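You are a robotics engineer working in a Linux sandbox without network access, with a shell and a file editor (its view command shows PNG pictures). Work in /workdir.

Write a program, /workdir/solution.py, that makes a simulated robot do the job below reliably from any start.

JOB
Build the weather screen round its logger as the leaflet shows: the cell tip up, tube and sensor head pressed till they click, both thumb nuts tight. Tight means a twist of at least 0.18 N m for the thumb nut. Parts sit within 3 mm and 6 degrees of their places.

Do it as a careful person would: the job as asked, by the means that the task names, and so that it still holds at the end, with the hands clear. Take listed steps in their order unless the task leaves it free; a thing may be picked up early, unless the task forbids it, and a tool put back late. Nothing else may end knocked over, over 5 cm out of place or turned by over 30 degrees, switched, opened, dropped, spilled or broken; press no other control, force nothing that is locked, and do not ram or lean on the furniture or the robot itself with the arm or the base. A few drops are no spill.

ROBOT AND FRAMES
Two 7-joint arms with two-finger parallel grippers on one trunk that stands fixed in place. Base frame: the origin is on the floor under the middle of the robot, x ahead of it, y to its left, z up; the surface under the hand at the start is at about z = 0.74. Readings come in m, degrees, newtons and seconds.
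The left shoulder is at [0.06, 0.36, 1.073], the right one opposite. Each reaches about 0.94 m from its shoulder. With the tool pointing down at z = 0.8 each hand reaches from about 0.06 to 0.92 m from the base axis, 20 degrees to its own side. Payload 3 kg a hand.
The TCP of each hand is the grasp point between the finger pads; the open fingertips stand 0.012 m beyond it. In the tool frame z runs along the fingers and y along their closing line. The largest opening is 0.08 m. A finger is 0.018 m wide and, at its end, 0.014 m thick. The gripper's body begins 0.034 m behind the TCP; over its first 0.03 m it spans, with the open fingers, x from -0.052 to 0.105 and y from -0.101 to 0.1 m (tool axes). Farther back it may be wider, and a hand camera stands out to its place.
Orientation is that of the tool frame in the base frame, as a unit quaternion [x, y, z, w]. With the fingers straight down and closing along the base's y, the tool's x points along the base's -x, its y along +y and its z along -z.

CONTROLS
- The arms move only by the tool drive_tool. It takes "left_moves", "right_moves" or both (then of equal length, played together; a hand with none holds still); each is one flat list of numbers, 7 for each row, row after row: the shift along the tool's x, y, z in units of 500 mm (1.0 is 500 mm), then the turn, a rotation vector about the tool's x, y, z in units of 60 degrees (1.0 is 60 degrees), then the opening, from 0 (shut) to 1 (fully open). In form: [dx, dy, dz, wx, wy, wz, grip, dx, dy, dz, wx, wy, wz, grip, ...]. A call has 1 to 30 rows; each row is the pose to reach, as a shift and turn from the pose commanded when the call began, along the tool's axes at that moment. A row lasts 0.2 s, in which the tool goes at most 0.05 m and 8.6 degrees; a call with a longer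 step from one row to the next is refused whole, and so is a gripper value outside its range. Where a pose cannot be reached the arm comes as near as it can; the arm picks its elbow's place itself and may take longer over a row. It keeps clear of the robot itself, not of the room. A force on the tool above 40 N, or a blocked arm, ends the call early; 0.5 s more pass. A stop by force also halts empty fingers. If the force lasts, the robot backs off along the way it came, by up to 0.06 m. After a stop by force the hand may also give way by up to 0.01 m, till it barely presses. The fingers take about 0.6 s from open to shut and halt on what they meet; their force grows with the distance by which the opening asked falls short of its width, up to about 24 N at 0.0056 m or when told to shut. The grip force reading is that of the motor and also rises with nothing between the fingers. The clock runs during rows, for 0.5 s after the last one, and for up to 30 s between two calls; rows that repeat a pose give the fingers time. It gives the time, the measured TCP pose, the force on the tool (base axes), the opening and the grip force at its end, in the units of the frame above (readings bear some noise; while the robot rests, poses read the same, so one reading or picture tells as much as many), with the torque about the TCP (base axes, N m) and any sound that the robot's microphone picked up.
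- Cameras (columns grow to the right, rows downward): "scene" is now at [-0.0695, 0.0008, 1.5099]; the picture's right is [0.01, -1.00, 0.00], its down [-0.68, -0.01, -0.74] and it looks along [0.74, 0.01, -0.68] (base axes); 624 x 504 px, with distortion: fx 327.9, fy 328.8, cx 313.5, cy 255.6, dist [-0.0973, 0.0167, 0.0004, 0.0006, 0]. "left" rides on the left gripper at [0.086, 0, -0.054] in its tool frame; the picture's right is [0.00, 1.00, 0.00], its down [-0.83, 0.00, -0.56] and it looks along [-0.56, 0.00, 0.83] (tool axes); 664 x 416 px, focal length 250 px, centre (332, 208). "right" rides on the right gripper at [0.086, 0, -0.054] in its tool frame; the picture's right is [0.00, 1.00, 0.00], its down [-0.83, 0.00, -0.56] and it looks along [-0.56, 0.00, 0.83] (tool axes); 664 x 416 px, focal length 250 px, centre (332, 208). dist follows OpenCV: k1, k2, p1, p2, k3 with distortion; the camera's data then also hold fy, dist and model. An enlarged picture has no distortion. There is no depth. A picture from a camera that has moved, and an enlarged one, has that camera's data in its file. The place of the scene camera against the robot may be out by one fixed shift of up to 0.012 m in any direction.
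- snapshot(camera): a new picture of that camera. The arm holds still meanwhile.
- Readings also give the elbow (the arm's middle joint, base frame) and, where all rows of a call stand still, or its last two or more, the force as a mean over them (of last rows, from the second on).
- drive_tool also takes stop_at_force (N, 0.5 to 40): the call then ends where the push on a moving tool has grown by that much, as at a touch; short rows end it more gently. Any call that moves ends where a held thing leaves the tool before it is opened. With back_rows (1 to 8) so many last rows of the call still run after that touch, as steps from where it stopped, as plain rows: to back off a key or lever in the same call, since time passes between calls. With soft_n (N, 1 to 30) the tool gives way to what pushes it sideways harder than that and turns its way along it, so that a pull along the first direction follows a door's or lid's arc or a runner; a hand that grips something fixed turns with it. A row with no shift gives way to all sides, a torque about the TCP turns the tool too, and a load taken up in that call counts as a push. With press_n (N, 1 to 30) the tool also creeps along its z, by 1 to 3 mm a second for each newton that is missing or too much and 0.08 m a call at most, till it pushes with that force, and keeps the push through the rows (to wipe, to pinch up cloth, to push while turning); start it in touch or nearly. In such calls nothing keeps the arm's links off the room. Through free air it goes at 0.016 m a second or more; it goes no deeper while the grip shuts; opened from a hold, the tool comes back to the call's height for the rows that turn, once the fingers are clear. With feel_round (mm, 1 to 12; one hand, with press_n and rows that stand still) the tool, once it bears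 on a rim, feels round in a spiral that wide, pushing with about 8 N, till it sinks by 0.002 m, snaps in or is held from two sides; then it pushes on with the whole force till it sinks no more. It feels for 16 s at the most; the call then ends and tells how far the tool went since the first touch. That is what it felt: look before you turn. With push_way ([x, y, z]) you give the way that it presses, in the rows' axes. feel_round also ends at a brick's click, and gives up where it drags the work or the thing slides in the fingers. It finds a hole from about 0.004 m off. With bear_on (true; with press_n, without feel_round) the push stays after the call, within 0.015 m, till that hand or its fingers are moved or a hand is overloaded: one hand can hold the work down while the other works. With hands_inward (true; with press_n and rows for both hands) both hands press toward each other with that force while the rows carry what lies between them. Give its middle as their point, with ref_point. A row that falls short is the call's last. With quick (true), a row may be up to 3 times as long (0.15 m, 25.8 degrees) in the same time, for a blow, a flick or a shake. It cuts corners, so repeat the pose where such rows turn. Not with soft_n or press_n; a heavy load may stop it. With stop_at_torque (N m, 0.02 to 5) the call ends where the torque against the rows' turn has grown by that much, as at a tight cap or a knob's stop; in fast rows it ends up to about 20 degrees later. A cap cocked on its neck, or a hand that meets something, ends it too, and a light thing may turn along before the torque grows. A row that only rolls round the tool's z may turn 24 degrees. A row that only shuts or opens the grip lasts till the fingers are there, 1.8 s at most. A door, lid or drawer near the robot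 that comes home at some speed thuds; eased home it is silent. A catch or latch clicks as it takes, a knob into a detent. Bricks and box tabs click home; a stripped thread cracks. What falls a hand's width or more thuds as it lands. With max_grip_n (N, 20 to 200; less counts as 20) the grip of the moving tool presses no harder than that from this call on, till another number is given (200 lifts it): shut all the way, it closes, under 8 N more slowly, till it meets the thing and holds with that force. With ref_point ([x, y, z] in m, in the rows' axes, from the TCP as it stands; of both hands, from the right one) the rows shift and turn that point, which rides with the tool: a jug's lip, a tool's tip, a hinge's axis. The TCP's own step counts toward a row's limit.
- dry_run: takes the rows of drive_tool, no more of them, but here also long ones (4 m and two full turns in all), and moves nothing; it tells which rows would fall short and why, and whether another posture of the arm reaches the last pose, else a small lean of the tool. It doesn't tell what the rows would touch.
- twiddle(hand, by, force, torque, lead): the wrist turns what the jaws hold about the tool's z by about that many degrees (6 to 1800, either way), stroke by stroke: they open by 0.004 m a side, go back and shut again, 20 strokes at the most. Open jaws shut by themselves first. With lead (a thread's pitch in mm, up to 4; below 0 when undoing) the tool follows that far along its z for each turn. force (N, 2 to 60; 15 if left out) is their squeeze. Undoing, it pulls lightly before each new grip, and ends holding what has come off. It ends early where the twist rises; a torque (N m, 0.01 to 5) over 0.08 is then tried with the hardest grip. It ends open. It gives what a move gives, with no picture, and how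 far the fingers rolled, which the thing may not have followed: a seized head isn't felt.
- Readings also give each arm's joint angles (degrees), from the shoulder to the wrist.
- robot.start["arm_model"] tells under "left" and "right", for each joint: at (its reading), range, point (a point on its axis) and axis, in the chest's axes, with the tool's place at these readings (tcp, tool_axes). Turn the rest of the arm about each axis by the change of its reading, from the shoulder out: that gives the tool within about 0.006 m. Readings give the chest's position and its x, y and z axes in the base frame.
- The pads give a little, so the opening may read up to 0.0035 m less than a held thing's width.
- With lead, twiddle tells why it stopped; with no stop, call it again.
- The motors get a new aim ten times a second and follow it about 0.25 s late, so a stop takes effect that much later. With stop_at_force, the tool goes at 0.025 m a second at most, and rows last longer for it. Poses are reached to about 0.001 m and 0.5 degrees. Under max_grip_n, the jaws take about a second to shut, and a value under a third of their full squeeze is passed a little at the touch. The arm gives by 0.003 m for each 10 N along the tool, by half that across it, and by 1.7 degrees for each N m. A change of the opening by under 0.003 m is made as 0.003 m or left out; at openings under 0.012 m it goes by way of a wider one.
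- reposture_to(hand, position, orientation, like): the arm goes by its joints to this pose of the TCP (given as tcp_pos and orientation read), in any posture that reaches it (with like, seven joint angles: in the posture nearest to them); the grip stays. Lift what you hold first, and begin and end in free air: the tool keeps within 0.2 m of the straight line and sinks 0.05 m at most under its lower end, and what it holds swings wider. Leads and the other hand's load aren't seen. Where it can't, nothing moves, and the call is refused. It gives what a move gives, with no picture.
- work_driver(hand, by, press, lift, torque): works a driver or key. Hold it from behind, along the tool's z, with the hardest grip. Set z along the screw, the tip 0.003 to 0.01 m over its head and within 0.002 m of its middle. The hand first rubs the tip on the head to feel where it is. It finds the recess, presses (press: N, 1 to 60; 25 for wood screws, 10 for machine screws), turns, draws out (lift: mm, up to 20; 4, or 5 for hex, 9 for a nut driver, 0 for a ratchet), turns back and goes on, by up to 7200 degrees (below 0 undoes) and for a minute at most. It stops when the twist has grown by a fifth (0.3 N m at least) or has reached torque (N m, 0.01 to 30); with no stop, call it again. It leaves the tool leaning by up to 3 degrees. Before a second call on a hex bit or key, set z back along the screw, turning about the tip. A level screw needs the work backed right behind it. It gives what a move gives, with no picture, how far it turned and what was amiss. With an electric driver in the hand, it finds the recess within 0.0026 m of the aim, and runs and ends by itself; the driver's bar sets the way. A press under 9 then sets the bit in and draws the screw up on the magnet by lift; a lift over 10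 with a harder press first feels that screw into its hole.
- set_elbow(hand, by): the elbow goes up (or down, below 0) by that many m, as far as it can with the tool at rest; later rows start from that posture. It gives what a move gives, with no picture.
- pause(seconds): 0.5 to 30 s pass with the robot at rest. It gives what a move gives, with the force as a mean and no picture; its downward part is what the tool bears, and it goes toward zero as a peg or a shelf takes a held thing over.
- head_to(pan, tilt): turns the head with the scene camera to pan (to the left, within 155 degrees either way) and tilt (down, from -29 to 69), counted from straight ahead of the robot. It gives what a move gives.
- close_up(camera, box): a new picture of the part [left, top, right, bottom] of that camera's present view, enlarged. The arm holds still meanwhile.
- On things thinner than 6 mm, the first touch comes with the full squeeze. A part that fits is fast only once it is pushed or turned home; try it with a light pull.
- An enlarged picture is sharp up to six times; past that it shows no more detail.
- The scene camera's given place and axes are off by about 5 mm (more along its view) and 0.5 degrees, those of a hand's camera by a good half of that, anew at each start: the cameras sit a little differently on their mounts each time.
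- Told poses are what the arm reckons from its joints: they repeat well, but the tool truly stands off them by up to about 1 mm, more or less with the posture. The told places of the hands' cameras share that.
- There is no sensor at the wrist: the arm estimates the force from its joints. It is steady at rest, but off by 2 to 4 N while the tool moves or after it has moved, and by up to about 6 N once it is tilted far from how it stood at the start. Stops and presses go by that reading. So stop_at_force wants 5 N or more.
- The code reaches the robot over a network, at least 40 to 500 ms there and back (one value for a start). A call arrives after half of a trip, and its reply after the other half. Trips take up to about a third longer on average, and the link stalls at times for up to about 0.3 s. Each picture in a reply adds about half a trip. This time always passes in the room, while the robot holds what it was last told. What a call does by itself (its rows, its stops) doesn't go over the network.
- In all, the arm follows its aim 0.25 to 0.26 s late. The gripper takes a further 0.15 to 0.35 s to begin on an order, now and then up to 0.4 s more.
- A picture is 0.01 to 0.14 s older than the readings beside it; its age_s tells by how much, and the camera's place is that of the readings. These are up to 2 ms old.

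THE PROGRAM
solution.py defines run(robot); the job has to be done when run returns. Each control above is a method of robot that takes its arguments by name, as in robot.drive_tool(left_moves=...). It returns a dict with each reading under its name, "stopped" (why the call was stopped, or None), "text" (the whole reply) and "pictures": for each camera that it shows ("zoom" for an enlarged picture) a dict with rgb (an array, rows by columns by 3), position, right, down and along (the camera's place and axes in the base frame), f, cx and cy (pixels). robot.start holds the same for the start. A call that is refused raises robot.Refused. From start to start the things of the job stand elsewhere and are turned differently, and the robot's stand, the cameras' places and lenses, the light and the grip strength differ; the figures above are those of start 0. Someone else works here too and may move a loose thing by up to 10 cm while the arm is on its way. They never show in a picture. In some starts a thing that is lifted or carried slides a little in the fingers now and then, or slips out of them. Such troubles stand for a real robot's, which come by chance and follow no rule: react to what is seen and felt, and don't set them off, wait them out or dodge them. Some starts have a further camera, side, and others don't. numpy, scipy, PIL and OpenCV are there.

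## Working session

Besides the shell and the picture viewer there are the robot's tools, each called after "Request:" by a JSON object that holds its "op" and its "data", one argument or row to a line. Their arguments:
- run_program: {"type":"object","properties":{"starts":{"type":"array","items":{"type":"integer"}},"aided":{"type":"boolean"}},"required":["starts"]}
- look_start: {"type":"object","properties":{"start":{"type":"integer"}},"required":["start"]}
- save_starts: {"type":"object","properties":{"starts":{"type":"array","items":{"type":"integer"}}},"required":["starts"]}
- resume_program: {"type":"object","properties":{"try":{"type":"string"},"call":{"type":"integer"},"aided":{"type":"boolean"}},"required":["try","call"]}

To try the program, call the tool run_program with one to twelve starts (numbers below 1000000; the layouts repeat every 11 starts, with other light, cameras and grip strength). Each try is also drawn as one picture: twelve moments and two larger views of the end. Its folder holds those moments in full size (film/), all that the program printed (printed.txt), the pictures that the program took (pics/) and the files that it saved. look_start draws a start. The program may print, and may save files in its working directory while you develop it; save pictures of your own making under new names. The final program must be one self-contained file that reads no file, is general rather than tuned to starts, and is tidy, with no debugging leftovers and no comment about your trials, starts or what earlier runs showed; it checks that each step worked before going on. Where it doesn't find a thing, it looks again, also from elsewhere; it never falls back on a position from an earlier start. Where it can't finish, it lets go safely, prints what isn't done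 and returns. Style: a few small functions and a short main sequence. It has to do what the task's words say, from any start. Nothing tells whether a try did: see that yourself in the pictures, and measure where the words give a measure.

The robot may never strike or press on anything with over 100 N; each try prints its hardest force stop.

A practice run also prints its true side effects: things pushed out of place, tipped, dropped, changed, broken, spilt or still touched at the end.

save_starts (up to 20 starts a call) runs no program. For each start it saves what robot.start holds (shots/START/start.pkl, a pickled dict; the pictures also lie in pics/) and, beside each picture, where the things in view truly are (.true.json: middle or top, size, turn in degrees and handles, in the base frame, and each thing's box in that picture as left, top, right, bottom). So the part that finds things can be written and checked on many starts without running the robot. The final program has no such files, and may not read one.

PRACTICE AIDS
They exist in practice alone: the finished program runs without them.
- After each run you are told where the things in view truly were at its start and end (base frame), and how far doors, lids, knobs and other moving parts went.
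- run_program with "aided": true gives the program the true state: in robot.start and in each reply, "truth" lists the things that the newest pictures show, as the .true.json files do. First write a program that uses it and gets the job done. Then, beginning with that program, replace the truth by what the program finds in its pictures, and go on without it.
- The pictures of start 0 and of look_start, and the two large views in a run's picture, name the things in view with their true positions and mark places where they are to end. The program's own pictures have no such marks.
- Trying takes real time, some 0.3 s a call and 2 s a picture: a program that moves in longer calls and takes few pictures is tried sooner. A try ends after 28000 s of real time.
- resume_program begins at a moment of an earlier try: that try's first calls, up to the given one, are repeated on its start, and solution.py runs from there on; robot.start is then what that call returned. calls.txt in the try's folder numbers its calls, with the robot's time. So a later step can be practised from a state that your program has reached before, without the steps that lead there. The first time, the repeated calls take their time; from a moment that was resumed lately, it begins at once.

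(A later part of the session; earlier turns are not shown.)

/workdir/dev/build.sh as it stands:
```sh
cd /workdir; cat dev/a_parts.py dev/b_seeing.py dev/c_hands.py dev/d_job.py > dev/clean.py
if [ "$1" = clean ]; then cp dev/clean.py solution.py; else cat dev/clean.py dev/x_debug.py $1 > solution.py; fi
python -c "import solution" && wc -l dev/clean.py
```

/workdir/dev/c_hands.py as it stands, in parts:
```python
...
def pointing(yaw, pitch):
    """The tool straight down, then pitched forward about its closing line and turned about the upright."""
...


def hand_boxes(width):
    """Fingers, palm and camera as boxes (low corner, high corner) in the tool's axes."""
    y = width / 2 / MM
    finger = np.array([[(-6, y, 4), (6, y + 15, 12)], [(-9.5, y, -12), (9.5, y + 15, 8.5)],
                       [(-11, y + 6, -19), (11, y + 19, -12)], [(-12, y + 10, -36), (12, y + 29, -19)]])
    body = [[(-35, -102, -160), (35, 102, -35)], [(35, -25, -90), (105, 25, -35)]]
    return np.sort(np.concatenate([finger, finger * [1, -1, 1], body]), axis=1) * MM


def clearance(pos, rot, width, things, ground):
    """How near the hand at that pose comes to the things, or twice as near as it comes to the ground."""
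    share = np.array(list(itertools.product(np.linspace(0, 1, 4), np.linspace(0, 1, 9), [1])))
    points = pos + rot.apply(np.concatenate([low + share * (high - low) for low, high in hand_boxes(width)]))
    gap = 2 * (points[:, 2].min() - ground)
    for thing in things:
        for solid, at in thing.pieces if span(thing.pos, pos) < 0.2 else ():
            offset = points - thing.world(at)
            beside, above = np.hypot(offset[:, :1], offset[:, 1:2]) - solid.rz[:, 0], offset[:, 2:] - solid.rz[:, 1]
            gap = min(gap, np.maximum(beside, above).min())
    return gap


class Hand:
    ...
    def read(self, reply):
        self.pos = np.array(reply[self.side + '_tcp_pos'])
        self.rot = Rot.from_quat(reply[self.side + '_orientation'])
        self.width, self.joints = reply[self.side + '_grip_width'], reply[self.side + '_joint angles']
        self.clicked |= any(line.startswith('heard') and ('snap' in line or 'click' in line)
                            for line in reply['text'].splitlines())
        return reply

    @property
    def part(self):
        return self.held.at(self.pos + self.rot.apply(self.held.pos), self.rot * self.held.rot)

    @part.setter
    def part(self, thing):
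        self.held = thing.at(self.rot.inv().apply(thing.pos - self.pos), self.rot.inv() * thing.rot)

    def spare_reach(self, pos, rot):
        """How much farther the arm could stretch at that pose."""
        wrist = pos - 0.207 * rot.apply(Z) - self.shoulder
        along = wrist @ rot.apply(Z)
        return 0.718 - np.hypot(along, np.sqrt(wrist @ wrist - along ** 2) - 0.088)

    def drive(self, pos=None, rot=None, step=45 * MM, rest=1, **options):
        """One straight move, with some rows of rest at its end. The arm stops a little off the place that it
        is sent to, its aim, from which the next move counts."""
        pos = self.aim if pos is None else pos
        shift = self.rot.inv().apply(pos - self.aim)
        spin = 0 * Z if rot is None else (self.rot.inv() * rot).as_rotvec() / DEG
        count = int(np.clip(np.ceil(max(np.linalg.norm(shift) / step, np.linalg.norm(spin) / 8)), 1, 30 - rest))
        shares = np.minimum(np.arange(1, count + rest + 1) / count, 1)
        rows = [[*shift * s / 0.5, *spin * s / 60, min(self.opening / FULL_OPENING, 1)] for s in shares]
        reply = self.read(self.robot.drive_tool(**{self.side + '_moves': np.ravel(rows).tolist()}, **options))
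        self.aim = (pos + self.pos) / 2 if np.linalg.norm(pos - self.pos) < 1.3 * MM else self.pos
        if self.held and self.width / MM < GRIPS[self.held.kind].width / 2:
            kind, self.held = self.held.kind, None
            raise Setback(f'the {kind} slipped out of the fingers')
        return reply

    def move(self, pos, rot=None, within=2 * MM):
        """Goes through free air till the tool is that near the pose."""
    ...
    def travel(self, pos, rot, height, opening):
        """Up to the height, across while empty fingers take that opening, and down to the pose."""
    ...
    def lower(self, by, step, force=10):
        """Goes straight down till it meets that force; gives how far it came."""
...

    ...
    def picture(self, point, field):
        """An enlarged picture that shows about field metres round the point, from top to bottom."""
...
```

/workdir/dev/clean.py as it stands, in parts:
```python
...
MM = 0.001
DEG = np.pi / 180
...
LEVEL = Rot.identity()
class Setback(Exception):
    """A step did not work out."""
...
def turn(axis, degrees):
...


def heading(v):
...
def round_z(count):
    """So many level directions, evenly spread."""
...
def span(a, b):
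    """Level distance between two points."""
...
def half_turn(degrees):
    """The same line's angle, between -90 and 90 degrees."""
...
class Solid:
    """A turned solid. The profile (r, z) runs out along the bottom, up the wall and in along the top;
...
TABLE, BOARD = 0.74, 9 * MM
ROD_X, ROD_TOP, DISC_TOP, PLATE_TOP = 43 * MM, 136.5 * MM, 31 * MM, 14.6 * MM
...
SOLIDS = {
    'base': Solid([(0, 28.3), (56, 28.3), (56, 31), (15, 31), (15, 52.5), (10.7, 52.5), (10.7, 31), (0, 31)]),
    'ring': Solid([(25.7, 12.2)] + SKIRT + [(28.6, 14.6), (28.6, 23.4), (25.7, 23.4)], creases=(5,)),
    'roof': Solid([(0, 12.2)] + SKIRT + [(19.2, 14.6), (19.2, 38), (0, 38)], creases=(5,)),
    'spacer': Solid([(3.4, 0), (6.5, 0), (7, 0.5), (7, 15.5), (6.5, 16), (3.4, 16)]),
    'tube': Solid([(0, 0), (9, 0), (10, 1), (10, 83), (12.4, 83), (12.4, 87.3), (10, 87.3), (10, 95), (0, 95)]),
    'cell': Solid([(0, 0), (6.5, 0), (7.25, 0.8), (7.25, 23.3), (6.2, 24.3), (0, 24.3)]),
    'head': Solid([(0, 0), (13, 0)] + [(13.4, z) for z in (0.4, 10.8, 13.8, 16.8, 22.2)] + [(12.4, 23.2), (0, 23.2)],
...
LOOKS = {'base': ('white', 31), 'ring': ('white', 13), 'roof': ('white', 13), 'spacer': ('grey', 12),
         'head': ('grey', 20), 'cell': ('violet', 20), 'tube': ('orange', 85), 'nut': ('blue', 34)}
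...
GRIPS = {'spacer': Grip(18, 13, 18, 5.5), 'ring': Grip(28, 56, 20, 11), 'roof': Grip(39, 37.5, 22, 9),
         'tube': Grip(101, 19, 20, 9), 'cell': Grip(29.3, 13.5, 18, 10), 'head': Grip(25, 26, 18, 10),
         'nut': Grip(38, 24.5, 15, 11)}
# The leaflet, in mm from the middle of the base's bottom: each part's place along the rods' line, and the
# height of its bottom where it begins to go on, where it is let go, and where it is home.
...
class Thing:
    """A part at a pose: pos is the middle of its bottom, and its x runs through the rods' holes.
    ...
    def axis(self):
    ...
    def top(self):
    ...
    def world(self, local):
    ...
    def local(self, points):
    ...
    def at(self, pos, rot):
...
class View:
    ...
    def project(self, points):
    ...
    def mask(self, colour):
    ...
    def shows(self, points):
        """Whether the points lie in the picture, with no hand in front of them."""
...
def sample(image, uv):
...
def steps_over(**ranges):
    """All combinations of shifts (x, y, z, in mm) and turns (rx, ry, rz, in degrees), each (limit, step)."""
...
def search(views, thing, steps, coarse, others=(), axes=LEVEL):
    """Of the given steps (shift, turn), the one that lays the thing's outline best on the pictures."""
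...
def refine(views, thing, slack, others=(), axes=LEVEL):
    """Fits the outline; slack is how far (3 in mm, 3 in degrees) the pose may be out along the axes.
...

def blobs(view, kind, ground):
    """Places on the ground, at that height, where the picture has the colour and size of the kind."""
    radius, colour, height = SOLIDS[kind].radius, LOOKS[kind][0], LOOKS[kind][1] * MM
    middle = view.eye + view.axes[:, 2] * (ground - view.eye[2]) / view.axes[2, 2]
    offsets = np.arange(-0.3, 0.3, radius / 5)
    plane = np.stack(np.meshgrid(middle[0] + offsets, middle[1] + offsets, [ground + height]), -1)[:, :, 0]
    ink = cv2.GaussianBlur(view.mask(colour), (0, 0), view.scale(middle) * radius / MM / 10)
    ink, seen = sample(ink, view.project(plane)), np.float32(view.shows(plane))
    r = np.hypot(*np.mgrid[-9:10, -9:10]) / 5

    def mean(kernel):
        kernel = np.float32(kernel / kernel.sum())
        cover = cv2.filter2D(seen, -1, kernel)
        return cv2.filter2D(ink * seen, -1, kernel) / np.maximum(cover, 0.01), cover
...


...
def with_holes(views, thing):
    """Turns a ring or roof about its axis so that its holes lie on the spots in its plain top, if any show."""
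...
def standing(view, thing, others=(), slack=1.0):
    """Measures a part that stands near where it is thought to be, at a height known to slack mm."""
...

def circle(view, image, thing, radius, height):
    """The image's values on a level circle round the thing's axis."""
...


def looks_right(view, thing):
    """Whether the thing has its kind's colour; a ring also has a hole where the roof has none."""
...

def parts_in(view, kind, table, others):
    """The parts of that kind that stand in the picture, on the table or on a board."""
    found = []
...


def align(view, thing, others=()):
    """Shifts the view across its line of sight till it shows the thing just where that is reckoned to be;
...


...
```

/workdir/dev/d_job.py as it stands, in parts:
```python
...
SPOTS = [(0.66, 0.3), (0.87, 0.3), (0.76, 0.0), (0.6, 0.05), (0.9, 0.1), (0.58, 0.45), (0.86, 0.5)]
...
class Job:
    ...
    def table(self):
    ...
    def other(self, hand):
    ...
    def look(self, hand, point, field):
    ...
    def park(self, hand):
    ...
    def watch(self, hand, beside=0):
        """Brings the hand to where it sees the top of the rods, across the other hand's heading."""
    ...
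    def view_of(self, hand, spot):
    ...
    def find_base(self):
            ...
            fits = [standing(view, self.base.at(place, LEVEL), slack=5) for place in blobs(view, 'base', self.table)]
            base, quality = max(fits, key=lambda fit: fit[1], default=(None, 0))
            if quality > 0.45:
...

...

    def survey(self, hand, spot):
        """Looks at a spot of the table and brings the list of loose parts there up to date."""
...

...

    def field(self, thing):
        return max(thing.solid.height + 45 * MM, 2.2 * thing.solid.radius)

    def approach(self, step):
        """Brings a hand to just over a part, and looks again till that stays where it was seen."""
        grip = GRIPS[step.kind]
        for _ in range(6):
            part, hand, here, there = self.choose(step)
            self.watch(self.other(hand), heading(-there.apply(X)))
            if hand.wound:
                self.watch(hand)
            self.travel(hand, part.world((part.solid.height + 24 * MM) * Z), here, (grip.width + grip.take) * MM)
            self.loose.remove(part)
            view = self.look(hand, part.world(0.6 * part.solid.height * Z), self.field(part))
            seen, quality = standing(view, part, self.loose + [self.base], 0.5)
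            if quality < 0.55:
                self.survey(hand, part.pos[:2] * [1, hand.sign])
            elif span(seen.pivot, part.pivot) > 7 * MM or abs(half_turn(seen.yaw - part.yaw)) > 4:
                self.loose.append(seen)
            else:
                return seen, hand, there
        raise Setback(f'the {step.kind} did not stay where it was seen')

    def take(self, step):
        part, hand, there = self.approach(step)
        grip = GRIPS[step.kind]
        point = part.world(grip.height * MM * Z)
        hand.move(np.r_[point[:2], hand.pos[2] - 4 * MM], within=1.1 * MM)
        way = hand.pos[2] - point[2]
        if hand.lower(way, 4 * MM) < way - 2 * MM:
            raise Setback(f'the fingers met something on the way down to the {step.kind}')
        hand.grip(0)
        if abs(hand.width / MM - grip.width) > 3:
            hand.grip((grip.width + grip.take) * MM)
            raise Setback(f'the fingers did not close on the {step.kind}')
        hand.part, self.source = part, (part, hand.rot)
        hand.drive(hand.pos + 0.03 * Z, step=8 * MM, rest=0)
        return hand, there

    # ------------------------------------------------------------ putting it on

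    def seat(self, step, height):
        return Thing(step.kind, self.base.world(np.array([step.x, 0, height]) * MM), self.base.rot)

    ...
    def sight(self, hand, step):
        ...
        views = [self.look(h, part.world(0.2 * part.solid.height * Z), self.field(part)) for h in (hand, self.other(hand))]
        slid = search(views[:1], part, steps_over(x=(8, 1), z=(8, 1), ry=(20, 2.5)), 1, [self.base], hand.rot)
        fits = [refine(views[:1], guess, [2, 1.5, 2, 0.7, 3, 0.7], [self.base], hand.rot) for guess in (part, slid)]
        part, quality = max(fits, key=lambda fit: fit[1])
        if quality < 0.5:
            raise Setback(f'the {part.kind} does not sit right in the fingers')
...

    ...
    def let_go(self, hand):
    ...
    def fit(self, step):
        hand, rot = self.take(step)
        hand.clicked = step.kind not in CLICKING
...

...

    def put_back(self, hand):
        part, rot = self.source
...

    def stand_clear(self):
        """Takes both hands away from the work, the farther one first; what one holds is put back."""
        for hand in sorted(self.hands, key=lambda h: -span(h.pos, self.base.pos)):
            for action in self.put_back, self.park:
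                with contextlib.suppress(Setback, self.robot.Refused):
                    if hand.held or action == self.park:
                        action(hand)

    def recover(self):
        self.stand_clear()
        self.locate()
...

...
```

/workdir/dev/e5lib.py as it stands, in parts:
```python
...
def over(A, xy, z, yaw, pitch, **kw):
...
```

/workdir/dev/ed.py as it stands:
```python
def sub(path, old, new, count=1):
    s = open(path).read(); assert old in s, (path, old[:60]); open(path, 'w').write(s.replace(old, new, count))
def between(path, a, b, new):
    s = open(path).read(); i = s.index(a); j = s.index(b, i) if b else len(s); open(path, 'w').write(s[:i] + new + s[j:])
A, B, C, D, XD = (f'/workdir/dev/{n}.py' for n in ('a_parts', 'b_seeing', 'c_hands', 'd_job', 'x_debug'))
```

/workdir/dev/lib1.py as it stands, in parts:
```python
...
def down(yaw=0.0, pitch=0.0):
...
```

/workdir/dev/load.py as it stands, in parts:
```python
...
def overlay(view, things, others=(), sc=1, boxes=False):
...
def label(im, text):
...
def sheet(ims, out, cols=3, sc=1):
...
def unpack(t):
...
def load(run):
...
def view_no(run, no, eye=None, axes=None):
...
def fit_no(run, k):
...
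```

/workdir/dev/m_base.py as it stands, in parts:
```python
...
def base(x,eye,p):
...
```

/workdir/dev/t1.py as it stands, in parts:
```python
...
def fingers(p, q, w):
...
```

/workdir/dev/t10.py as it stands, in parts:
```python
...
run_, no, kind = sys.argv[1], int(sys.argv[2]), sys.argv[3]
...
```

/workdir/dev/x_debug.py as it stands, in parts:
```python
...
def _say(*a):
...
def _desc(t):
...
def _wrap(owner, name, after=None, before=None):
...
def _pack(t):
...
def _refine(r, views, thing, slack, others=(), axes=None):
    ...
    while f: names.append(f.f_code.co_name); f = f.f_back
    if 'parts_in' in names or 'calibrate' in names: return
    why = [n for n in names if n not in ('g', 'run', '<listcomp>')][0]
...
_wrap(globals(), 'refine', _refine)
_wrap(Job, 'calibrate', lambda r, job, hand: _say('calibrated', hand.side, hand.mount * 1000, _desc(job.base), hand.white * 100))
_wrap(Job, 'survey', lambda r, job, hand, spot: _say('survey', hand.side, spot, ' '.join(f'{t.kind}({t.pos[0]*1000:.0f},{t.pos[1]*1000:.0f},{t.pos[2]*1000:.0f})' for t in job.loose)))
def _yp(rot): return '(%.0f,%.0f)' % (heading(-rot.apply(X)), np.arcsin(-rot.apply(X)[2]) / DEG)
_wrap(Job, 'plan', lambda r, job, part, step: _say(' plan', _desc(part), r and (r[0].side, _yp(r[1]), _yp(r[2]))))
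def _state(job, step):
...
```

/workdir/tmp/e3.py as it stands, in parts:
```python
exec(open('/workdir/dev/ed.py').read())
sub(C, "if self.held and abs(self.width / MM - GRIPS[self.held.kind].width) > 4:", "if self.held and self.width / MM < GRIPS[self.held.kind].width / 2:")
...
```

View /workdir/runs/024_start55/film.png

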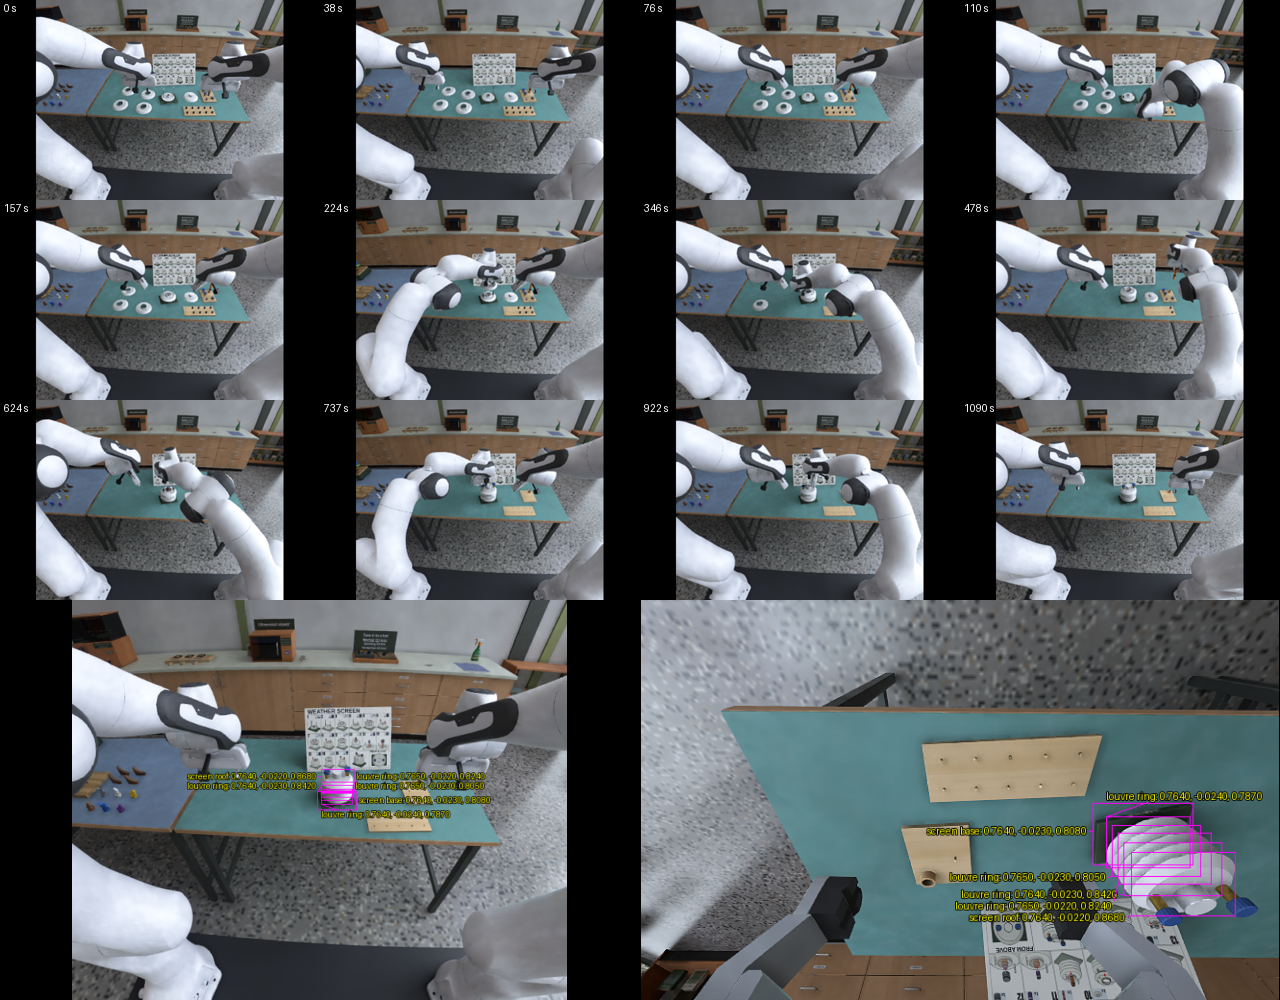

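```bash
cd /workdir && awk '/STEP 11/{c++} c==1' runs/024_start44/log.txt | grep -v "base \[" | cut -c1-200 | head -9; awk '/STEP 17/{c++} c==1' runs/024_start49/log.txt | cut -c1-150 | head -48 | grep -E "sight:|lower|roof|v\[[0-9]+, "
```

```text
 405.4 STEP 11 Step(kind='ring', x=0, mouth=124.3, leave=89.9, home=89.9) call 278 q3 [-18, -30]
 405.4  plan ring [670.7 379.5 739.2] tilt [0. 0.] yaw 71.3 ('left', '(-48,10)', '(-14,10)')
 413.4   fit178 v[71] standing q=0.82 ring [670.2 378.7 741.5] tilt [0. 0.] yaw 71.3
 416.6   lower 13.5 -> 13.3
 425.9   fit179 v[72] sight q=0.32 ring [763.3 -24.1 887.7] tilt [-0.4 -1.1] yaw 105.5
 425.9   fit180 v[72] sight q=0.48 ring [762.9 -24.7 885.8] tilt [ 3.1 -0.6] yaw 105.4
 425.9 SETBACK the ring does not sit right in the fingers call 292
 436.4    #296 left [670.7 380.  772.8] w 55.1 F [0.0, 0.7, 0.3] ["stopped in row 9 (left hand): the force on the tool changed by as much as was asked; the commanded pose now lies on the row's line, a
 436.4   lower 20.0 -> 8.7
 570.3 STEP 17 Step(kind='roof', x=0, mouth=124.3, leave=108.2, home=108.2) call 395 q3 [-32, -27]
 570.3  plan roof [ 792.6 -256.3  740.1] tilt [0. 0.] yaw 89.7 ('right', '(-24,15)', '(-23,15)')
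 577.4   fit221 v[90] standing q=0.66 roof [ 789.9 -255.8  740.6] tilt [0. 0.] yaw 89.7
 580.6   lower 18.9 -> 19.0
 589.0   fit222 v[91] sight q=0.76 roof [746.   -8.8 893.8] tilt [-0.2  0.4] yaw 90.3
 589.0   fit223 v[91] sight q=0.75 roof [746.   -8.8 893.8] tilt [-0.2  0.4] yaw 90.3
 589.0   fit228 v[91, 92] anchor q=0.51 base [746.   -8.3 740.6] tilt [0. 0.] yaw -89.1
 589.0   fit229 v[91] align q=0.75 roof [746.3  -8.6 894.5] tilt [-0.2  0.4] yaw 90.3
 589.0   fit230 v[92] align q=0.59 roof [746.8  -8.3 893.8] tilt [-0.2  0.4] yaw 90.3
 589.0   sight: shift [ 1.5 -0.1  0.5] in base [  0.6   1.4 153.4] dyaw -0.3 w 37.6
 594.0   lower 9.0 -> 4.1
 597.6   fit231 v[93] sight q=0.73 roof [745.2  -8.4 893.1] tilt [-0.   0.3] yaw 90.6
 597.6   fit232 v[93] sight q=0.73 roof [745.2  -8.4 893.1] tilt [-0.   0.3] yaw 90.6
 597.6   fit237 v[93, 94] anchor q=0.65 base [745.7  -8.3 740.6] tilt [0. 0.] yaw -89.1
 597.6   fit238 v[93] align q=0.72 roof [745.3  -7.9 893.5] tilt [-0.   0.3] yaw 90.6
 597.6   fit239 v[94] align q=0.64 roof [745.6  -7.8 893.1] tilt [-0.   0.3] yaw 90.6
 597.6   sight: shift [ 0.3 -0.3 -0.1] in base [ -0.2   0.  152.6] dyaw 3.8 w 37.4
 600.5   fit240 v[95] sight q=0.74 roof [744.7  -8.7 893.1] tilt [-0.   0.3] yaw 90.9
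 600.5   fit241 v[95] sight q=0.74 roof [744.7  -8.7 893.1] tilt [-0.   0.3] yaw 90.9
 600.5   fit246 v[95, 96] anchor q=0.61 base [745.6  -8.2 740.6] tilt [0. 0.] yaw -89.0
 600.5   fit247 v[95] align q=0.75 roof [744.9  -8.4 893.5] tilt [-0.   0.3] yaw 90.9
 600.5   fit248 v[96] align q=0.65 roof [745.2  -8.1 892.8] tilt [-0.   0.3] yaw 90.9
 600.5   sight: shift [-0.  -0.   0.1] in base [  0.4  -0.2 152.4] dyaw 0.1 w 37.4
 606.7   lower 8.9 -> 8.7
 608.3   lower 11.3 -> 11.2
 611.0   fit250 v[97] height_of q=0.81 roof [745.9  -8.6 848.5] tilt [0.  0.3] yaw -89.0
 620.8   lower 18.6 -> 18.2
```

```bash
cd /workdir && python - <<'E'
exec(open('/workdir/dev/load.py').read())
ims = []
for run_, k in (('024_start44', 179), ('024_start44', 180), ('024_start49', 229), ('024_start49', 230), ('024_start49', 238), ('024_start49', 239)):
    views, t, o, f = fit_no(run_, k); v = views[0]
    im = cv2.rotate(overlay(v, [t], o), cv2.ROTATE_180)
    if k > 200:
        t2 = with_holes([v], t); print(k, t.yaw, t2.yaw)
    for s in (1, -1):
        for u in v.project(t.world(s * ROD_X * X + PLATE_TOP * Z + round_z(16) * 3.4 * MM)): cv2.circle(im, (int(u[0]), int(u[1])), 1, (255, 0, 0), -1)
    ims.append(label(cv2.rotate(im, cv2.ROTATE_180), f'{run_} {k}'))
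sheet(ims, '/workdir/tmp/a.png', 2, 0.85)
E
```

```text
229 90.34044773260324 90.22183869269314
230 90.34044773260324 91.44121726660849
238 90.60089366404868 94.06877122037362
239 90.60089366404868 95.60098392262364
```

View /workdir/tmp/a.png

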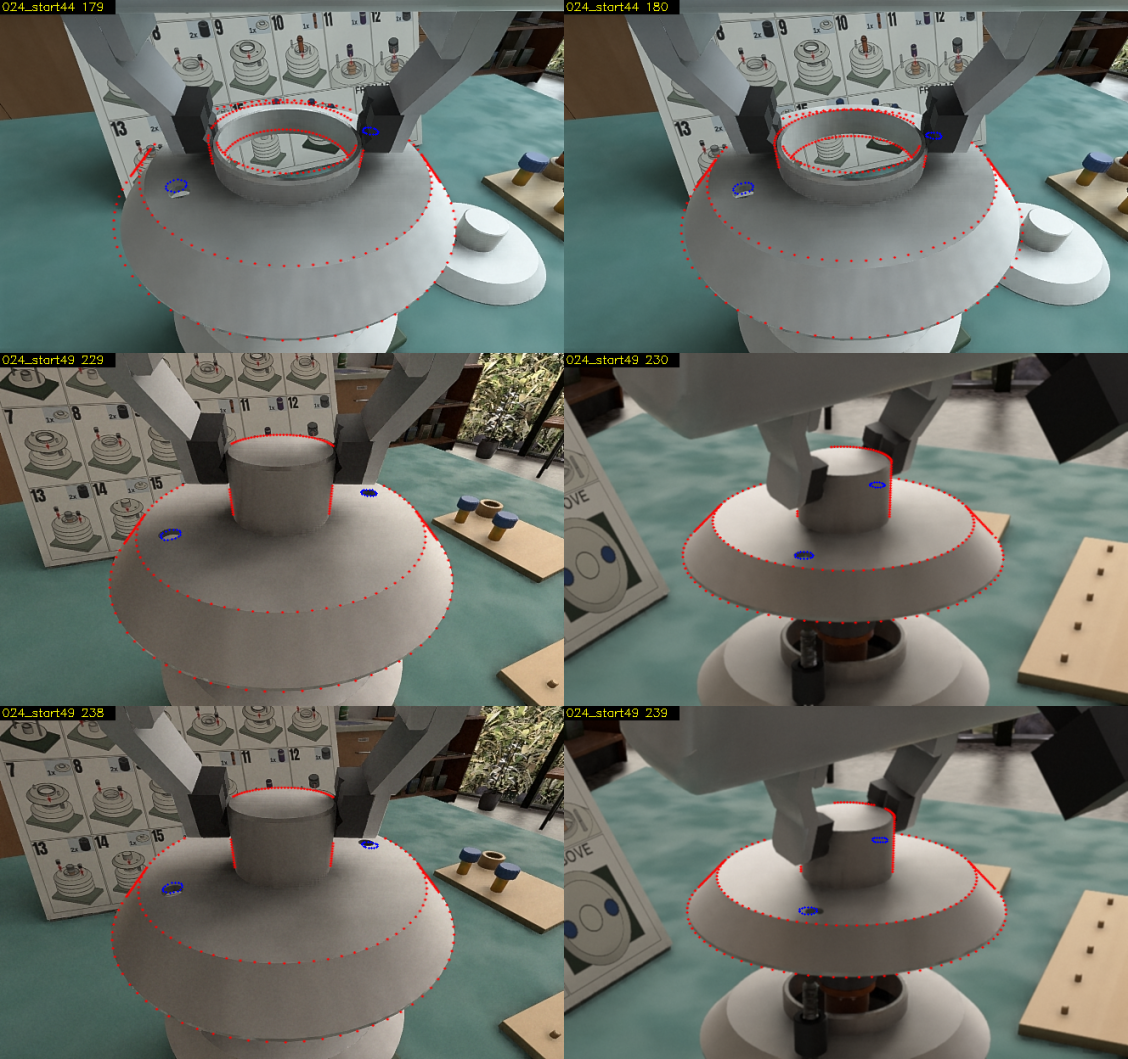

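```bash
cd /workdir && python - <<'E'
exec(open('/workdir/dev/load.py').read())
for run_, k, side in (('024_start44', 180, 1), ('020_start44', 152, 1)):
    views, t, o, f = fit_no(run_, k); rot = views[0].hands[side][1]
    print(run_, f['q'], t.kind)
    for slack in ([2, 1.5, 2, 0.7, 3, 0.7], [2, 1.5, 2, 2, 3, 0.7], [4, 1.5, 4, 1, 5, 0.7]):
        n = t
        for i in range(3):
            n, q = refine(views, n, slack, o, rot); print('  %.2f' % q, rot.inv().apply(n.pivot - t.pivot) * 1000, rot.inv().apply((n.rot * t.rot.inv()).as_rotvec()) / DEG, end='')
        print()
    s = unpack(load(run_)['fits'][k - 1]['start']) if run_[:3] == '024' else None
    if s: print('prior', rot.inv().apply(s.pivot - t.pivot) * 1000, rot.inv().apply((s.rot * t.rot.inv()).as_rotvec()) / DEG)
E
```

```text
024_start44 0.47601476014760147 ring
  0.68 [0.4 0.  0.1] [ 0.  -3.2  0. ]  0.69 [0.4 0.  0.2] [ 0.  -3.2  0. ]  0.69 [0.4 0.  0.2] [ 0.  -3.2  0. ]
  0.67 [0.4 0.  0.1] [ 0.  -3.2  0. ]  0.69 [0.4 0.  0.2] [ 0.  -3.2  0. ]  0.69 [0.4 0.  0.2] [ 0.  -3.2  0. ]
  0.67 [0.4 0.  0.1] [ 0.  -3.2  0. ]  0.69 [0.4 0.  0.2] [ 0.  -3.2  0. ]  0.70 [0.4 0.  0.2] [ 0.  -3.2  0. ]
prior [ 0.1  1.3 -2.8] [ 0.1 -3.4 -0. ]
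020_start44 0.38162544169611307 ring
  0.68 [-2.  -1.5  1.5] [-0.4 -2.   0.1]  0.67 [-2.1 -1.5  1.5] [-0.4 -2.   0.1]  0.67 [-2.1 -1.5  1.5] [-0.4 -2.   0.1]
  0.69 [-2.  -1.5  1.5] [-0.4 -2.   0. ]  0.67 [-2.1 -1.5  1.5] [-0.4 -2.   0. ]  0.67 [-2.1 -1.5  1.5] [-0.4 -2.   0. ]
  0.69 [-2.  -1.5  1.5] [-0.4 -2.   0.1]  0.67 [-2.1 -1.5  1.5] [-0.4 -2.   0.1]  0.67 [-2.1 -1.5  1.5] [-0.4 -2.   0.1]
```

```bash
cd /workdir && cat > tmp/e4.py <<'E'
exec(open('/workdir/dev/ed.py').read())
sub(D, '''        slid = search(views[:1], part, steps_over(x=(8, 1), z=(8, 1), ry=(20, 2.5)), 1, [self.base], hand.rot)
        fits = [refine(views[:1], guess, [2, 1.5, 2, 0.7, 3, 0.7], [self.base], hand.rot) for guess in (part, slid)]
        part, quality = max(fits, key=lambda fit: fit[1])
''', '''        part, quality = in_fingers(views[0], part, hand.rot, [self.base])
''')
sub(B, "def circle(view", '''def in_fingers(view, thing, tool, others):
    """Measures a held part, which may have slid or swung between the fingers."""
    fits = [(thing, 0), (search([view], thing, steps_over(x=(8, 1), z=(8, 1), ry=(20, 2.5)), 1, others, tool), 0)]
    for _ in range(2):
        fits = [refine([view], guess, [2, 1.5, 2, 0.7, 3, 0.7], others, tool) for guess, _ in fits]
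    return best(fits)


def circle(view''')
sub(B, "def blobs(view", '''def best(fits):
    return max(fits, key=lambda fit: fit[1], default=(None, 0))


def blobs(view''')
sub(D, "base, quality = max(fits, key=lambda fit: fit[1], default=(None, 0))", "base, quality = best(fits)")
E
python tmp/e4.py; sh dev/build.sh; for f in runs/0{1[0-9],2[0-4]}*/log.txt; do n=$(grep -c "STEP" $f); s=$(grep "slipped" $f | sed -E 's/.*the (\w+) slipped.*call ([0-9]+)/\1@\2/' | tr '\n' ' '); [ -n "$s" ] && echo "${f:5:11} $n: $s"; done; echo; for f in runs/0{1[0-9],2[0-4]}*/log.txt; do grep -c "STEP" $f; done | paste -sd+ | bc
```

```text
998 dev/clean.py
016_start35 23: spacer@412 
016_start37 15: ring@215 
016_start38 12: ring@157 
016_start42 24: ring@104 nut@480 
020_start44 21: spacer@395 ring@496 spacer@728 
020_start49 18: ring@102 ring@187 ring@213 
020_start50 21: ring@215 
020_start53 22: ring@150 spacer@376 
020_start54 23: ring@104 
020_start55 15: ring@90 
024_start55 23: tube@298 
bash: bc: command not found
```

```bash
cd /workdir && cat > tmp/e5.py <<'E'
exec(open('/workdir/dev/ed.py').read())
sub(A, "    'cell': Solid([(0, 0), (6.5, 0), (7.25, 0.8), (7.25, 23.3), (6.2, 24.3), (0, 24.3)]),",
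       "    'cell': Solid([(0, 0), (6.5, 0), (7.25, 0.8), (7.25, 17.3), (7.25, 23.3), (6.2, 24.3), (0, 24.3)], creases=(3,)),")
sub(A, '''    @property
    def pivot(self):''', '''    @property
    def upright(self):
        return self.axis[2] > 0.9

    @property
    def levels(self):
        """The heights of its lowest and its highest point."""
        along, across = self.solid.rz[:, 1] * self.axis[2], self.solid.rz[:, 0] * np.hypot(*self.axis[:2])
        return self.pos[2] + (along - across).min(), self.pos[2] + (along + across).max()

    @property
    def middle(self):
        return self.world(self.solid.height / 2 * Z)

    @property
    def grip_point(self):
        if self.upright:
            return self.world(GRIPS[self.kind].height * MM * Z)
        x, y, z = self.world(0.75 * self.solid.height * Z)
        return np.array([x, y, max(z, self.levels[0] + FINGERTIPS)])

    @property
    def pivot(self):''')
sub(A, "# The leaflet, in mm", "FINGERTIPS = 15 * MM\n# The leaflet, in mm")
sub(B, "def in_fingers(", '''def toppled(view, thing, others):
    """Measures a slim part that lies on its side or stands on its head about where the thing is."""
    half, fits = thing.solid.height / 2, []
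    for rot in [turn(X, 180)] + [turn(Z, yaw) * turn(Y, 90) for yaw in range(0, 360, 30)]:
        guess = thing.at(thing.middle - rot.apply(half * Z), rot)
        guess.pos[2] += thing.levels[0] - guess.levels[0]
        for step, angle in (max(half / MM / 6, 2), 8), (1, 2):
            guess = search([view], guess, steps_over(x=(6 * step, step), y=(6 * step, step), rz=(2 * angle, angle)), step, others)
        fits.append(refine([view], guess, [3, 3, 1, 1, 1, 5], others))
    return best(fits)


def resting(view, thing, others):
    """Measures a loose part, which may have fallen over."""
    guess = thing if thing.upright else thing.at(np.r_[thing.middle[:2], thing.levels[0]], LEVEL)
    seen, quality = standing(view, guess, others, 0.5)
    if thing.wide or thing.upright and quality > 0.75:
        return seen, quality
    fallen, rival = toppled(view, thing, others)
    return (fallen, rival) if rival > quality + 0.08 else (seen, quality)


def in_fingers(''')
sub(B, "def align(view", '''def fallen_in(view, kind, table, others):
    """The parts of that kind that have fallen over in the picture."""
    found = []
    for place in blobs(view, kind, table + BOARD / 2, SOLIDS[kind].radius)[:12]:
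        thing = on_ground(view, Thing(kind, place), table)
        if thing and all(span(place, t.middle) > t.solid.radius for t in others):
            thing, quality = resting(view, thing, others)
            if quality > 0.6 and not thing.upright:
                found.append((thing, quality))
    return found


def bare_places(view, table):
    """Places in the picture with nothing but the table round them."""
    grid = np.array(list(itertools.product(np.arange(0.5, 0.9, 0.04), np.arange(-0.5, 0.5, 0.04), [table])))
    points = grid[:, None] + np.concatenate([round_z(16) * r for r in (0.01, 0.025, 0.04)])
    return grid[(sample(view.mask('table'), view.project(points)) * view.shows(points)).mean(1) > 0.95]


def align(view''')
between(B, "def parts_in(", "def fallen_in(", '''def on_ground(view, thing, table):
    """Sets the thing on the table or on a board, by the colour round it; None where it is on neither."""
    board, bare = (circle(view, view.mask(name), thing, thing.solid.radius + 9 * MM, 0).mean() for name in ('board', 'table'))
    thing.pos[2] = table + BOARD * (board > 0.5 * bare and not thing.wide)
    return thing if board + bare > 0.45 else None


def parts_in(view, kind, table, others):
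    """The parts of that kind that stand in the picture."""
    things = [on_ground(view, Thing(kind, place), table) for place in blobs(view, kind, table + BOARD / 2)[:30]]
    fits = [standing(view, thing, others) for thing in things if thing]
    return [(thing, quality) for thing, quality in fits if quality > (0.45 if kind == 'tube' else 0.6) and looks_right(view, thing)]


''')
sub(B, '''def blobs(view, kind, ground):
    """Places on the ground, at that height, where the picture has the colour and size of the kind."""
    radius, colour, height = SOLIDS[kind].radius, LOOKS[kind][0], LOOKS[kind][1] * MM
''', '''def blobs(view, kind, ground, height=None):
    """Places on the ground over which, at that height, the picture has the colour and size of the kind."""
    radius, colour, height = SOLIDS[kind].radius, LOOKS[kind][0], height or LOOKS[kind][1] * MM
''')
sub(C, "body = [[(-35, -102, -160), (35, 102, -35)],", "body = [[(-52, -102, -160), (35, 102, -35)],")
sub(C, "np.linspace(0, 1, 9), [1])))", "np.linspace(0, 1, 9), [0.5, 1])))")
sub(C, '''            offset = points - thing.world(at)
            beside, above = np.hypot(offset[:, :1], offset[:, 1:2]) - solid.rz[:, 0], offset[:, 2:] - solid.rz[:, 1]
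            gap = min(gap, np.maximum(beside, above).min())
''', '''            x, y, z = (thing.local(points) - at).T[..., None]
            beside, beyond = np.hypot(x, y) - solid.rz[:, 0], np.maximum(z - solid.rz[:, 1], -z)
            gap = min(gap, np.maximum(beside, beyond).min())
''')
between(D, "    def survey(self, hand, spot):", "    def field(", '''    def survey(self, hand, spot, missed=None):
        """Looks at a spot of the table and brings the list of loose parts there up to date.
        A kind that is missed is also looked for lying down."""
        view = self.view_of(hand, spot)
        self.loose = [t for t in self.loose if not view.shows(t.middle + t.solid.radius * round_z(4)).all()]
        found = [fit for kind in GRIPS for fit in parts_in(view, kind, self.table, [self.base])]
        if missed and SOLIDS[missed].radius < 0.02:
            found += fallen_in(view, missed, self.table, [self.base])
        for thing, _ in sorted(found, key=lambda fit: -fit[1]):
            if all(span(thing.middle, t.middle) > 0.7 * (thing.solid.radius + t.solid.radius) for t in self.loose + [self.base]):
                self.loose.append(thing)

    # ------------------------------------------------------------ taking a part

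    def strain(self, hand, pos, rot, width, things, ample):
        """How awkward that pose is for the hand; infinite where it cannot be had."""
        reach = min(hand.spare_reach(pos + up * Z, rot) for up in (0, 0.06))
        room = clearance(pos, rot, width * MM, things, self.table) if reach > 2 * MM else 0
        if room < 2 * MM:
            return np.inf
        askew = heading(-rot.apply(X))
        return 3 * max(0, 1 - reach / 0.02) ** 2 + 5 * max(0, 1 - room / ample) ** 2 + (askew / 50) ** 2

    def ways_on(self, hand, part, step, things):
        """Ways to take a standing part and put it on, as (cost, orientation at the part, at the base)."""
        grip, yaws = GRIPS[part.kind], np.arange(-80, 81, 8)
        leave = self.seat(step, step.leave).grip_point
        for pitch in range(10, 41, 5):
            here = [pointing(yaw, pitch) for yaw in yaws]
            there = [pointing(half_turn(yaw + self.base.yaw - part.yaw), pitch) for yaw in yaws] if part.wide else here
            first = [self.strain(hand, part.grip_point, rot, grip.width + grip.take, things, 16 * MM) for rot in here]
            second = [self.strain(hand, leave, rot, grip.width + grip.leave, [self.base], 6 * MM) for rot in there]
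            for i in range(len(yaws)):
                j = i if part.wide else np.argmin(second)
                yield first[i] + second[j] + ((pitch - 15) / 20) ** 2, here[i], there[j]

    def ways_up(self, hand, part, things):
        """Ways to take a fallen part, best with the hand leaning far toward its top."""
        grip = GRIPS[part.kind]
        for yaw in [heading(part.axis)] if part.axis[2] > -0.9 else range(0, 180, 30):
            for rot in (pointing(yaw + back, pitch) for back in (0, 180) for pitch in range(-42, 23, 8)):
                cost = self.strain(hand, part.grip_point, rot, grip.width + grip.take, things, 8 * MM)
                yield cost + 25 * (1 + rot.apply(Z) @ part.axis), rot, None

    def plan(self, part, step):
        """The hand for this part and how it is turned at the part and at the base, or None."""
        things = [t for t in self.loose if t is not part] + [self.base]
        for hand in sorted(self.hands, key=lambda h: span(h.shoulder, part.pos)):
            ways = self.ways_on(hand, part, step, things) if part.upright else self.ways_up(hand, part, things)
            cost, here, there = min(ways, key=lambda way: way[0])
            if cost < np.inf:
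                return hand, here, there

    def choose(self, step):
        """A part for this step that can be taken, if possible one that stands; looks round if none is known."""
        for spot, hand in [(None, None)] + list(itertools.product(SPOTS, self.hands)):
            if spot:
                self.watch(self.other(hand))
                self.survey(hand, spot, step.kind)
            for part in sorted(self.loose, key=lambda t: (not t.upright, span(t.pos, self.base.pos))):
                plan = part.kind == step.kind and self.plan(part, step)
                if plan:
                    return part, *plan
        raise Setback(f'no {step.kind} was found within reach')

''')
between(D, "    def approach(self, step):", "    # ------------------------------------------------------------ putting it on", '''    def approach(self, step):
        """Brings a hand to just over a part, and looks again till that stays where it was seen."""
        grip = GRIPS[step.kind]
        for _ in range(6):
            part, hand, here, there = self.choose(step)
            self.watch(self.other(hand), heading(-there.apply(X)) if part.upright else 0)
            if hand.wound:
                self.watch(hand)
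            self.travel(hand, np.r_[part.grip_point[:2], part.levels[1] + 24 * MM], here, (grip.width + grip.take) * MM)
            self.loose.remove(part)
            seen, quality = resting(self.look(hand, part.middle, self.field(part)), part, self.loose + [self.base])
            turned = abs(half_turn(seen.yaw - part.yaw)) > 4 if part.wide else seen.axis @ part.axis < 0.99
            if quality < 0.55:
                self.survey(hand, part.pos[:2] * [1, hand.sign], step.kind)
            elif turned or span(seen.pivot, part.pivot) > 7 * MM:
                self.loose.append(seen)
            else:
                return seen, hand, there
        raise Setback(f'the {step.kind} did not stay where it was seen')

    def take(self, hand, part):
        grip, point = GRIPS[part.kind], part.grip_point
        hand.move(np.r_[point[:2], hand.pos[2] - 4 * MM], within=1.1 * MM)
        way = hand.pos[2] - point[2]
        if hand.lower(way, 4 * MM) < way - 2.5 * MM:
            raise Setback(f'the fingers met something on the way down to the {part.kind}')
        hand.grip(0)
        if abs(hand.width / MM - grip.width) > 3:
            hand.grip((grip.width + grip.take) * MM)
            raise Setback(f'the fingers did not close on the {part.kind}')
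        hand.part, self.source = part, (hand.pos, hand.rot)
        hand.drive(hand.pos + 0.03 * Z, step=8 * MM, rest=0)

    def set_down(self, hand, pos, rot):
        self.travel(hand, pos + 15 * MM * Z, rot)
        hand.lower(22 * MM, 1.5 * MM)
        self.let_go(hand)

    def stand_up(self, hand):
        """Turns the held part as near to upright as the hand can, and lets it settle on the bare table."""
        grip, ways = GRIPS[hand.held.kind], []
        places = sorted(bare_places(self.view_of(hand, (0.64, 0.15)), self.table), key=lambda p: span(p, hand.shoulder))
        for place, yaw, pitch in itertools.product(places[:30:3], range(-90, 91, 30), range(-70, 61, 5)):
            rot = pointing(yaw, pitch)
            part = hand.held.at(rot.apply(hand.held.pos), rot * hand.held.rot)
            pos = place + max(-part.levels[0], FINGERTIPS) * Z
            cost = self.strain(hand, pos, rot, grip.width + grip.leave, self.loose + [self.base], 8 * MM)
            ways.append((cost + 100 * (1 - part.axis[2]), pos, rot))
        cost, pos, rot = min(ways, key=lambda way: way[0], default=(np.inf, None, None))
        if cost == np.inf:
            raise Setback('there is no room on the table')
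        self.set_down(hand, pos, rot)
        self.survey(hand, pos[:2] * [1, hand.sign], part.kind)

    def fetch(self, step):
        """Takes a part for this step, after standing it up if need be; gives the hand and its way at the base."""
        for _ in range(5):
            part, hand, there = self.approach(step)
            self.take(hand, part)
            if part.upright:
                return hand, there
            self.stand_up(hand)
        raise Setback(f'the {step.kind} would not stand')

''')
sub(D, "hand, rot = self.take(step)", "hand, rot = self.fetch(step)")
between(D, "    def put_back(self, hand):", "    def recover", '''    def stand_clear(self):
        """Takes both hands away from the work, the farther one first; what one holds is put back."""
        for hand in sorted(self.hands, key=lambda h: -span(h.pos, self.base.pos)):
            with contextlib.suppress(Setback, self.robot.Refused):
                if hand.held:
                    self.set_down(hand, *self.source)
            with contextlib.suppress(Setback, self.robot.Refused):
                self.park(hand)

''')
sub(XD, "if 'parts_in' in names or", "if 'parts_in' in names or 'toppled' in names or")
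sub(XD, "lambda r, job, hand, spot: _say('survey', hand.side, spot, ' '.join(f'{t.kind}(", "lambda r, job, hand, spot, *a: _say('survey', f'v{len(_VIEWS) - 1}', hand.side, spot, ' '.join(f'{t.kind}{\"\" if t.upright else \"_\"}(")
sub(XD, "_yp(r[1]), _yp(r[2])", "_yp(r[1]), r[2] is not None and _yp(r[2])")
sub(XD, "_wrap(Job, 'calibrate'", '''def _toppled(r, view, thing, others):
    _FITS.append(dict(why='toppled', views=[(view.no, view.eye.copy(), view.axes.copy())], thing=_pack(r[0]), start=_pack(thing), others=[_pack(o) for o in others], q=r[1]))
    _say(f'  fit{len(_FITS) - 1} v[{view.no}] lying q={r[1]:.2f}', _desc(r[0]), r[0].axis)
_wrap(globals(), 'toppled', _toppled)
_wrap(Job, 'set_down', before=lambda job, hand, pos, rot: _say('  set_down', pos * 1000, _yp(rot), 'axis', (rot * hand.held.rot).apply(Z) * 100))
_wrap(Job, 'calibrate\'''')
E
python tmp/e5.py; sh dev/build.sh; grep -n "survey right (0.66" runs/020_start53/log.txt | tail -3 | cut -c1-250;  grep -E "fit(140|141|142|155|156|196|209) " runs/020_start53/log.txt | cut -c1-120
```

```text
1098 dev/clean.py
440:1250.5 survey right (0.66, 0.3) nut(881,-383,749) roof(914,-170,740) nut(828,-395,749)
473:1404.2 survey right (0.66, 0.3) nut(881,-383,749) roof(914,-171,740) nut(828,-395,749)
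485:1432.0 survey right (0.66, 0.3) nut(881,-383,748) roof(914,-170,740) nut(828,-395,749)
 790.9   fit140 v[110] standing q=0.44 spacer [ 642.1 -424.2  749.5] tilt [0. 0.] yaw 0.0
 882.3   fit141 v[123] standing q=0.44 spacer [ 642.3 -424.4  749.6] tilt [0. 0.] yaw 0.0
 893.1   fit142 v[125] standing q=0.47 spacer [ 642.8 -424.5  749.1] tilt [0. 0.] yaw 0.0
1047.3   fit155 v[149] standing q=0.38 spacer [ 641.8 -423.7  749.7] tilt [0. 0.] yaw 0.0
1137.7   fit156 v[162] standing q=0.45 spacer [ 641.4 -423.7  749.8] tilt [0. 0.] yaw 0.0
1331.8   fit196 v[198] standing q=0.34 spacer [ 629.7 -423.1  749.6] tilt [0. 0.] yaw 0.0
1514.2   fit209 v[229] standing q=0.34 spacer [ 629.3 -423.3  749.9] tilt [0. 0.] yaw 0.0
```

```bash
cd /workdir && python - <<'E'
exec(open('/workdir/dev/load.py').read())
run_ = '020_start53'; ims = []
for k in (140, 142, 196, 209):
    (v,), t, o, f = fit_no(run_, k); t0 = time.time()
    n, q = resting(v, unpack(f['start']), o); print(k, '%.2f' % q, n.middle * 1000, n.axis, time.time() - t0)
    ims.append(label(overlay(v, [n], o), f'{k} {q:.2f}'))
base = [x for x in o if x.kind == 'base']
for no in range(98, 110):
    v = view_no(run_, no); t0 = time.time(); fs = fallen_in(v, 'spacer', base[0].pos[2], base)
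    print(no, [('%.2f' % q, n.middle * 1000, n.axis) for n, q in fs], '%.1f s' % (time.time() - t0), len(bare_places(v, base[0].pos[2])))
    if fs and len(ims) < 6: ims.append(label(overlay(v, [n for n, q in fs], base), f'v{no}'))
sheet(ims, '/workdir/tmp/a.png', 3, 0.6)
E
```

```text
140 0.99 [ 642.  -424.1  757.1] [-1. -0.  0.] 0.7038459777832031
142 0.97 [ 641.9 -424.4  757.1] [ 1.  0. -0.] 0.6403524875640869
196 0.93 [ 629.4 -423.2  757.3] [-1.  0.  0.] 0.616891622543335
209 0.95 [ 629.1 -423.3  757.3] [-1.  0.  0.] 0.6116278171539307
98 [] 2.3 s 0
99 [('0.94', array([ 644.3, -424. ,  756. ]), array([ 1.,  0., -0.])), ('0.73', array([ 538.7, -462.8,  747.5]), array([ 1., -0.,  0.]))] 6.3 s 12
100 [('0.62', array([539.7, 496.7, 747.7]), array([-0.,  1., -0.]))] 1.2 s 52
101 [('0.63', array([1023.8, -265.8,  747.4]), array([ 1. , -0.1, -0. ]))] 6.0 s 10
102 [] 0.5 s 27
103 [] 2.0 s 20
104 [] 3.8 s 18
105 [] 3.8 s 17
106 [('0.78', array([ 632.7, -177. ,  747.6]), array([-1. ,  0.1, -0. ])), ('0.69', array([ 666.9, -192.9,  747.6]), array([ 0.7, -0.7, -0. ])), ('0.67', array([ 657.9, -184.8,  747.5]), array([-0.1,  1. , -0. ]))] 2.7 s 28
107 [] 2.0 s 2
108 [] 0.5 s 10
109 [] 0.5 s 5
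```

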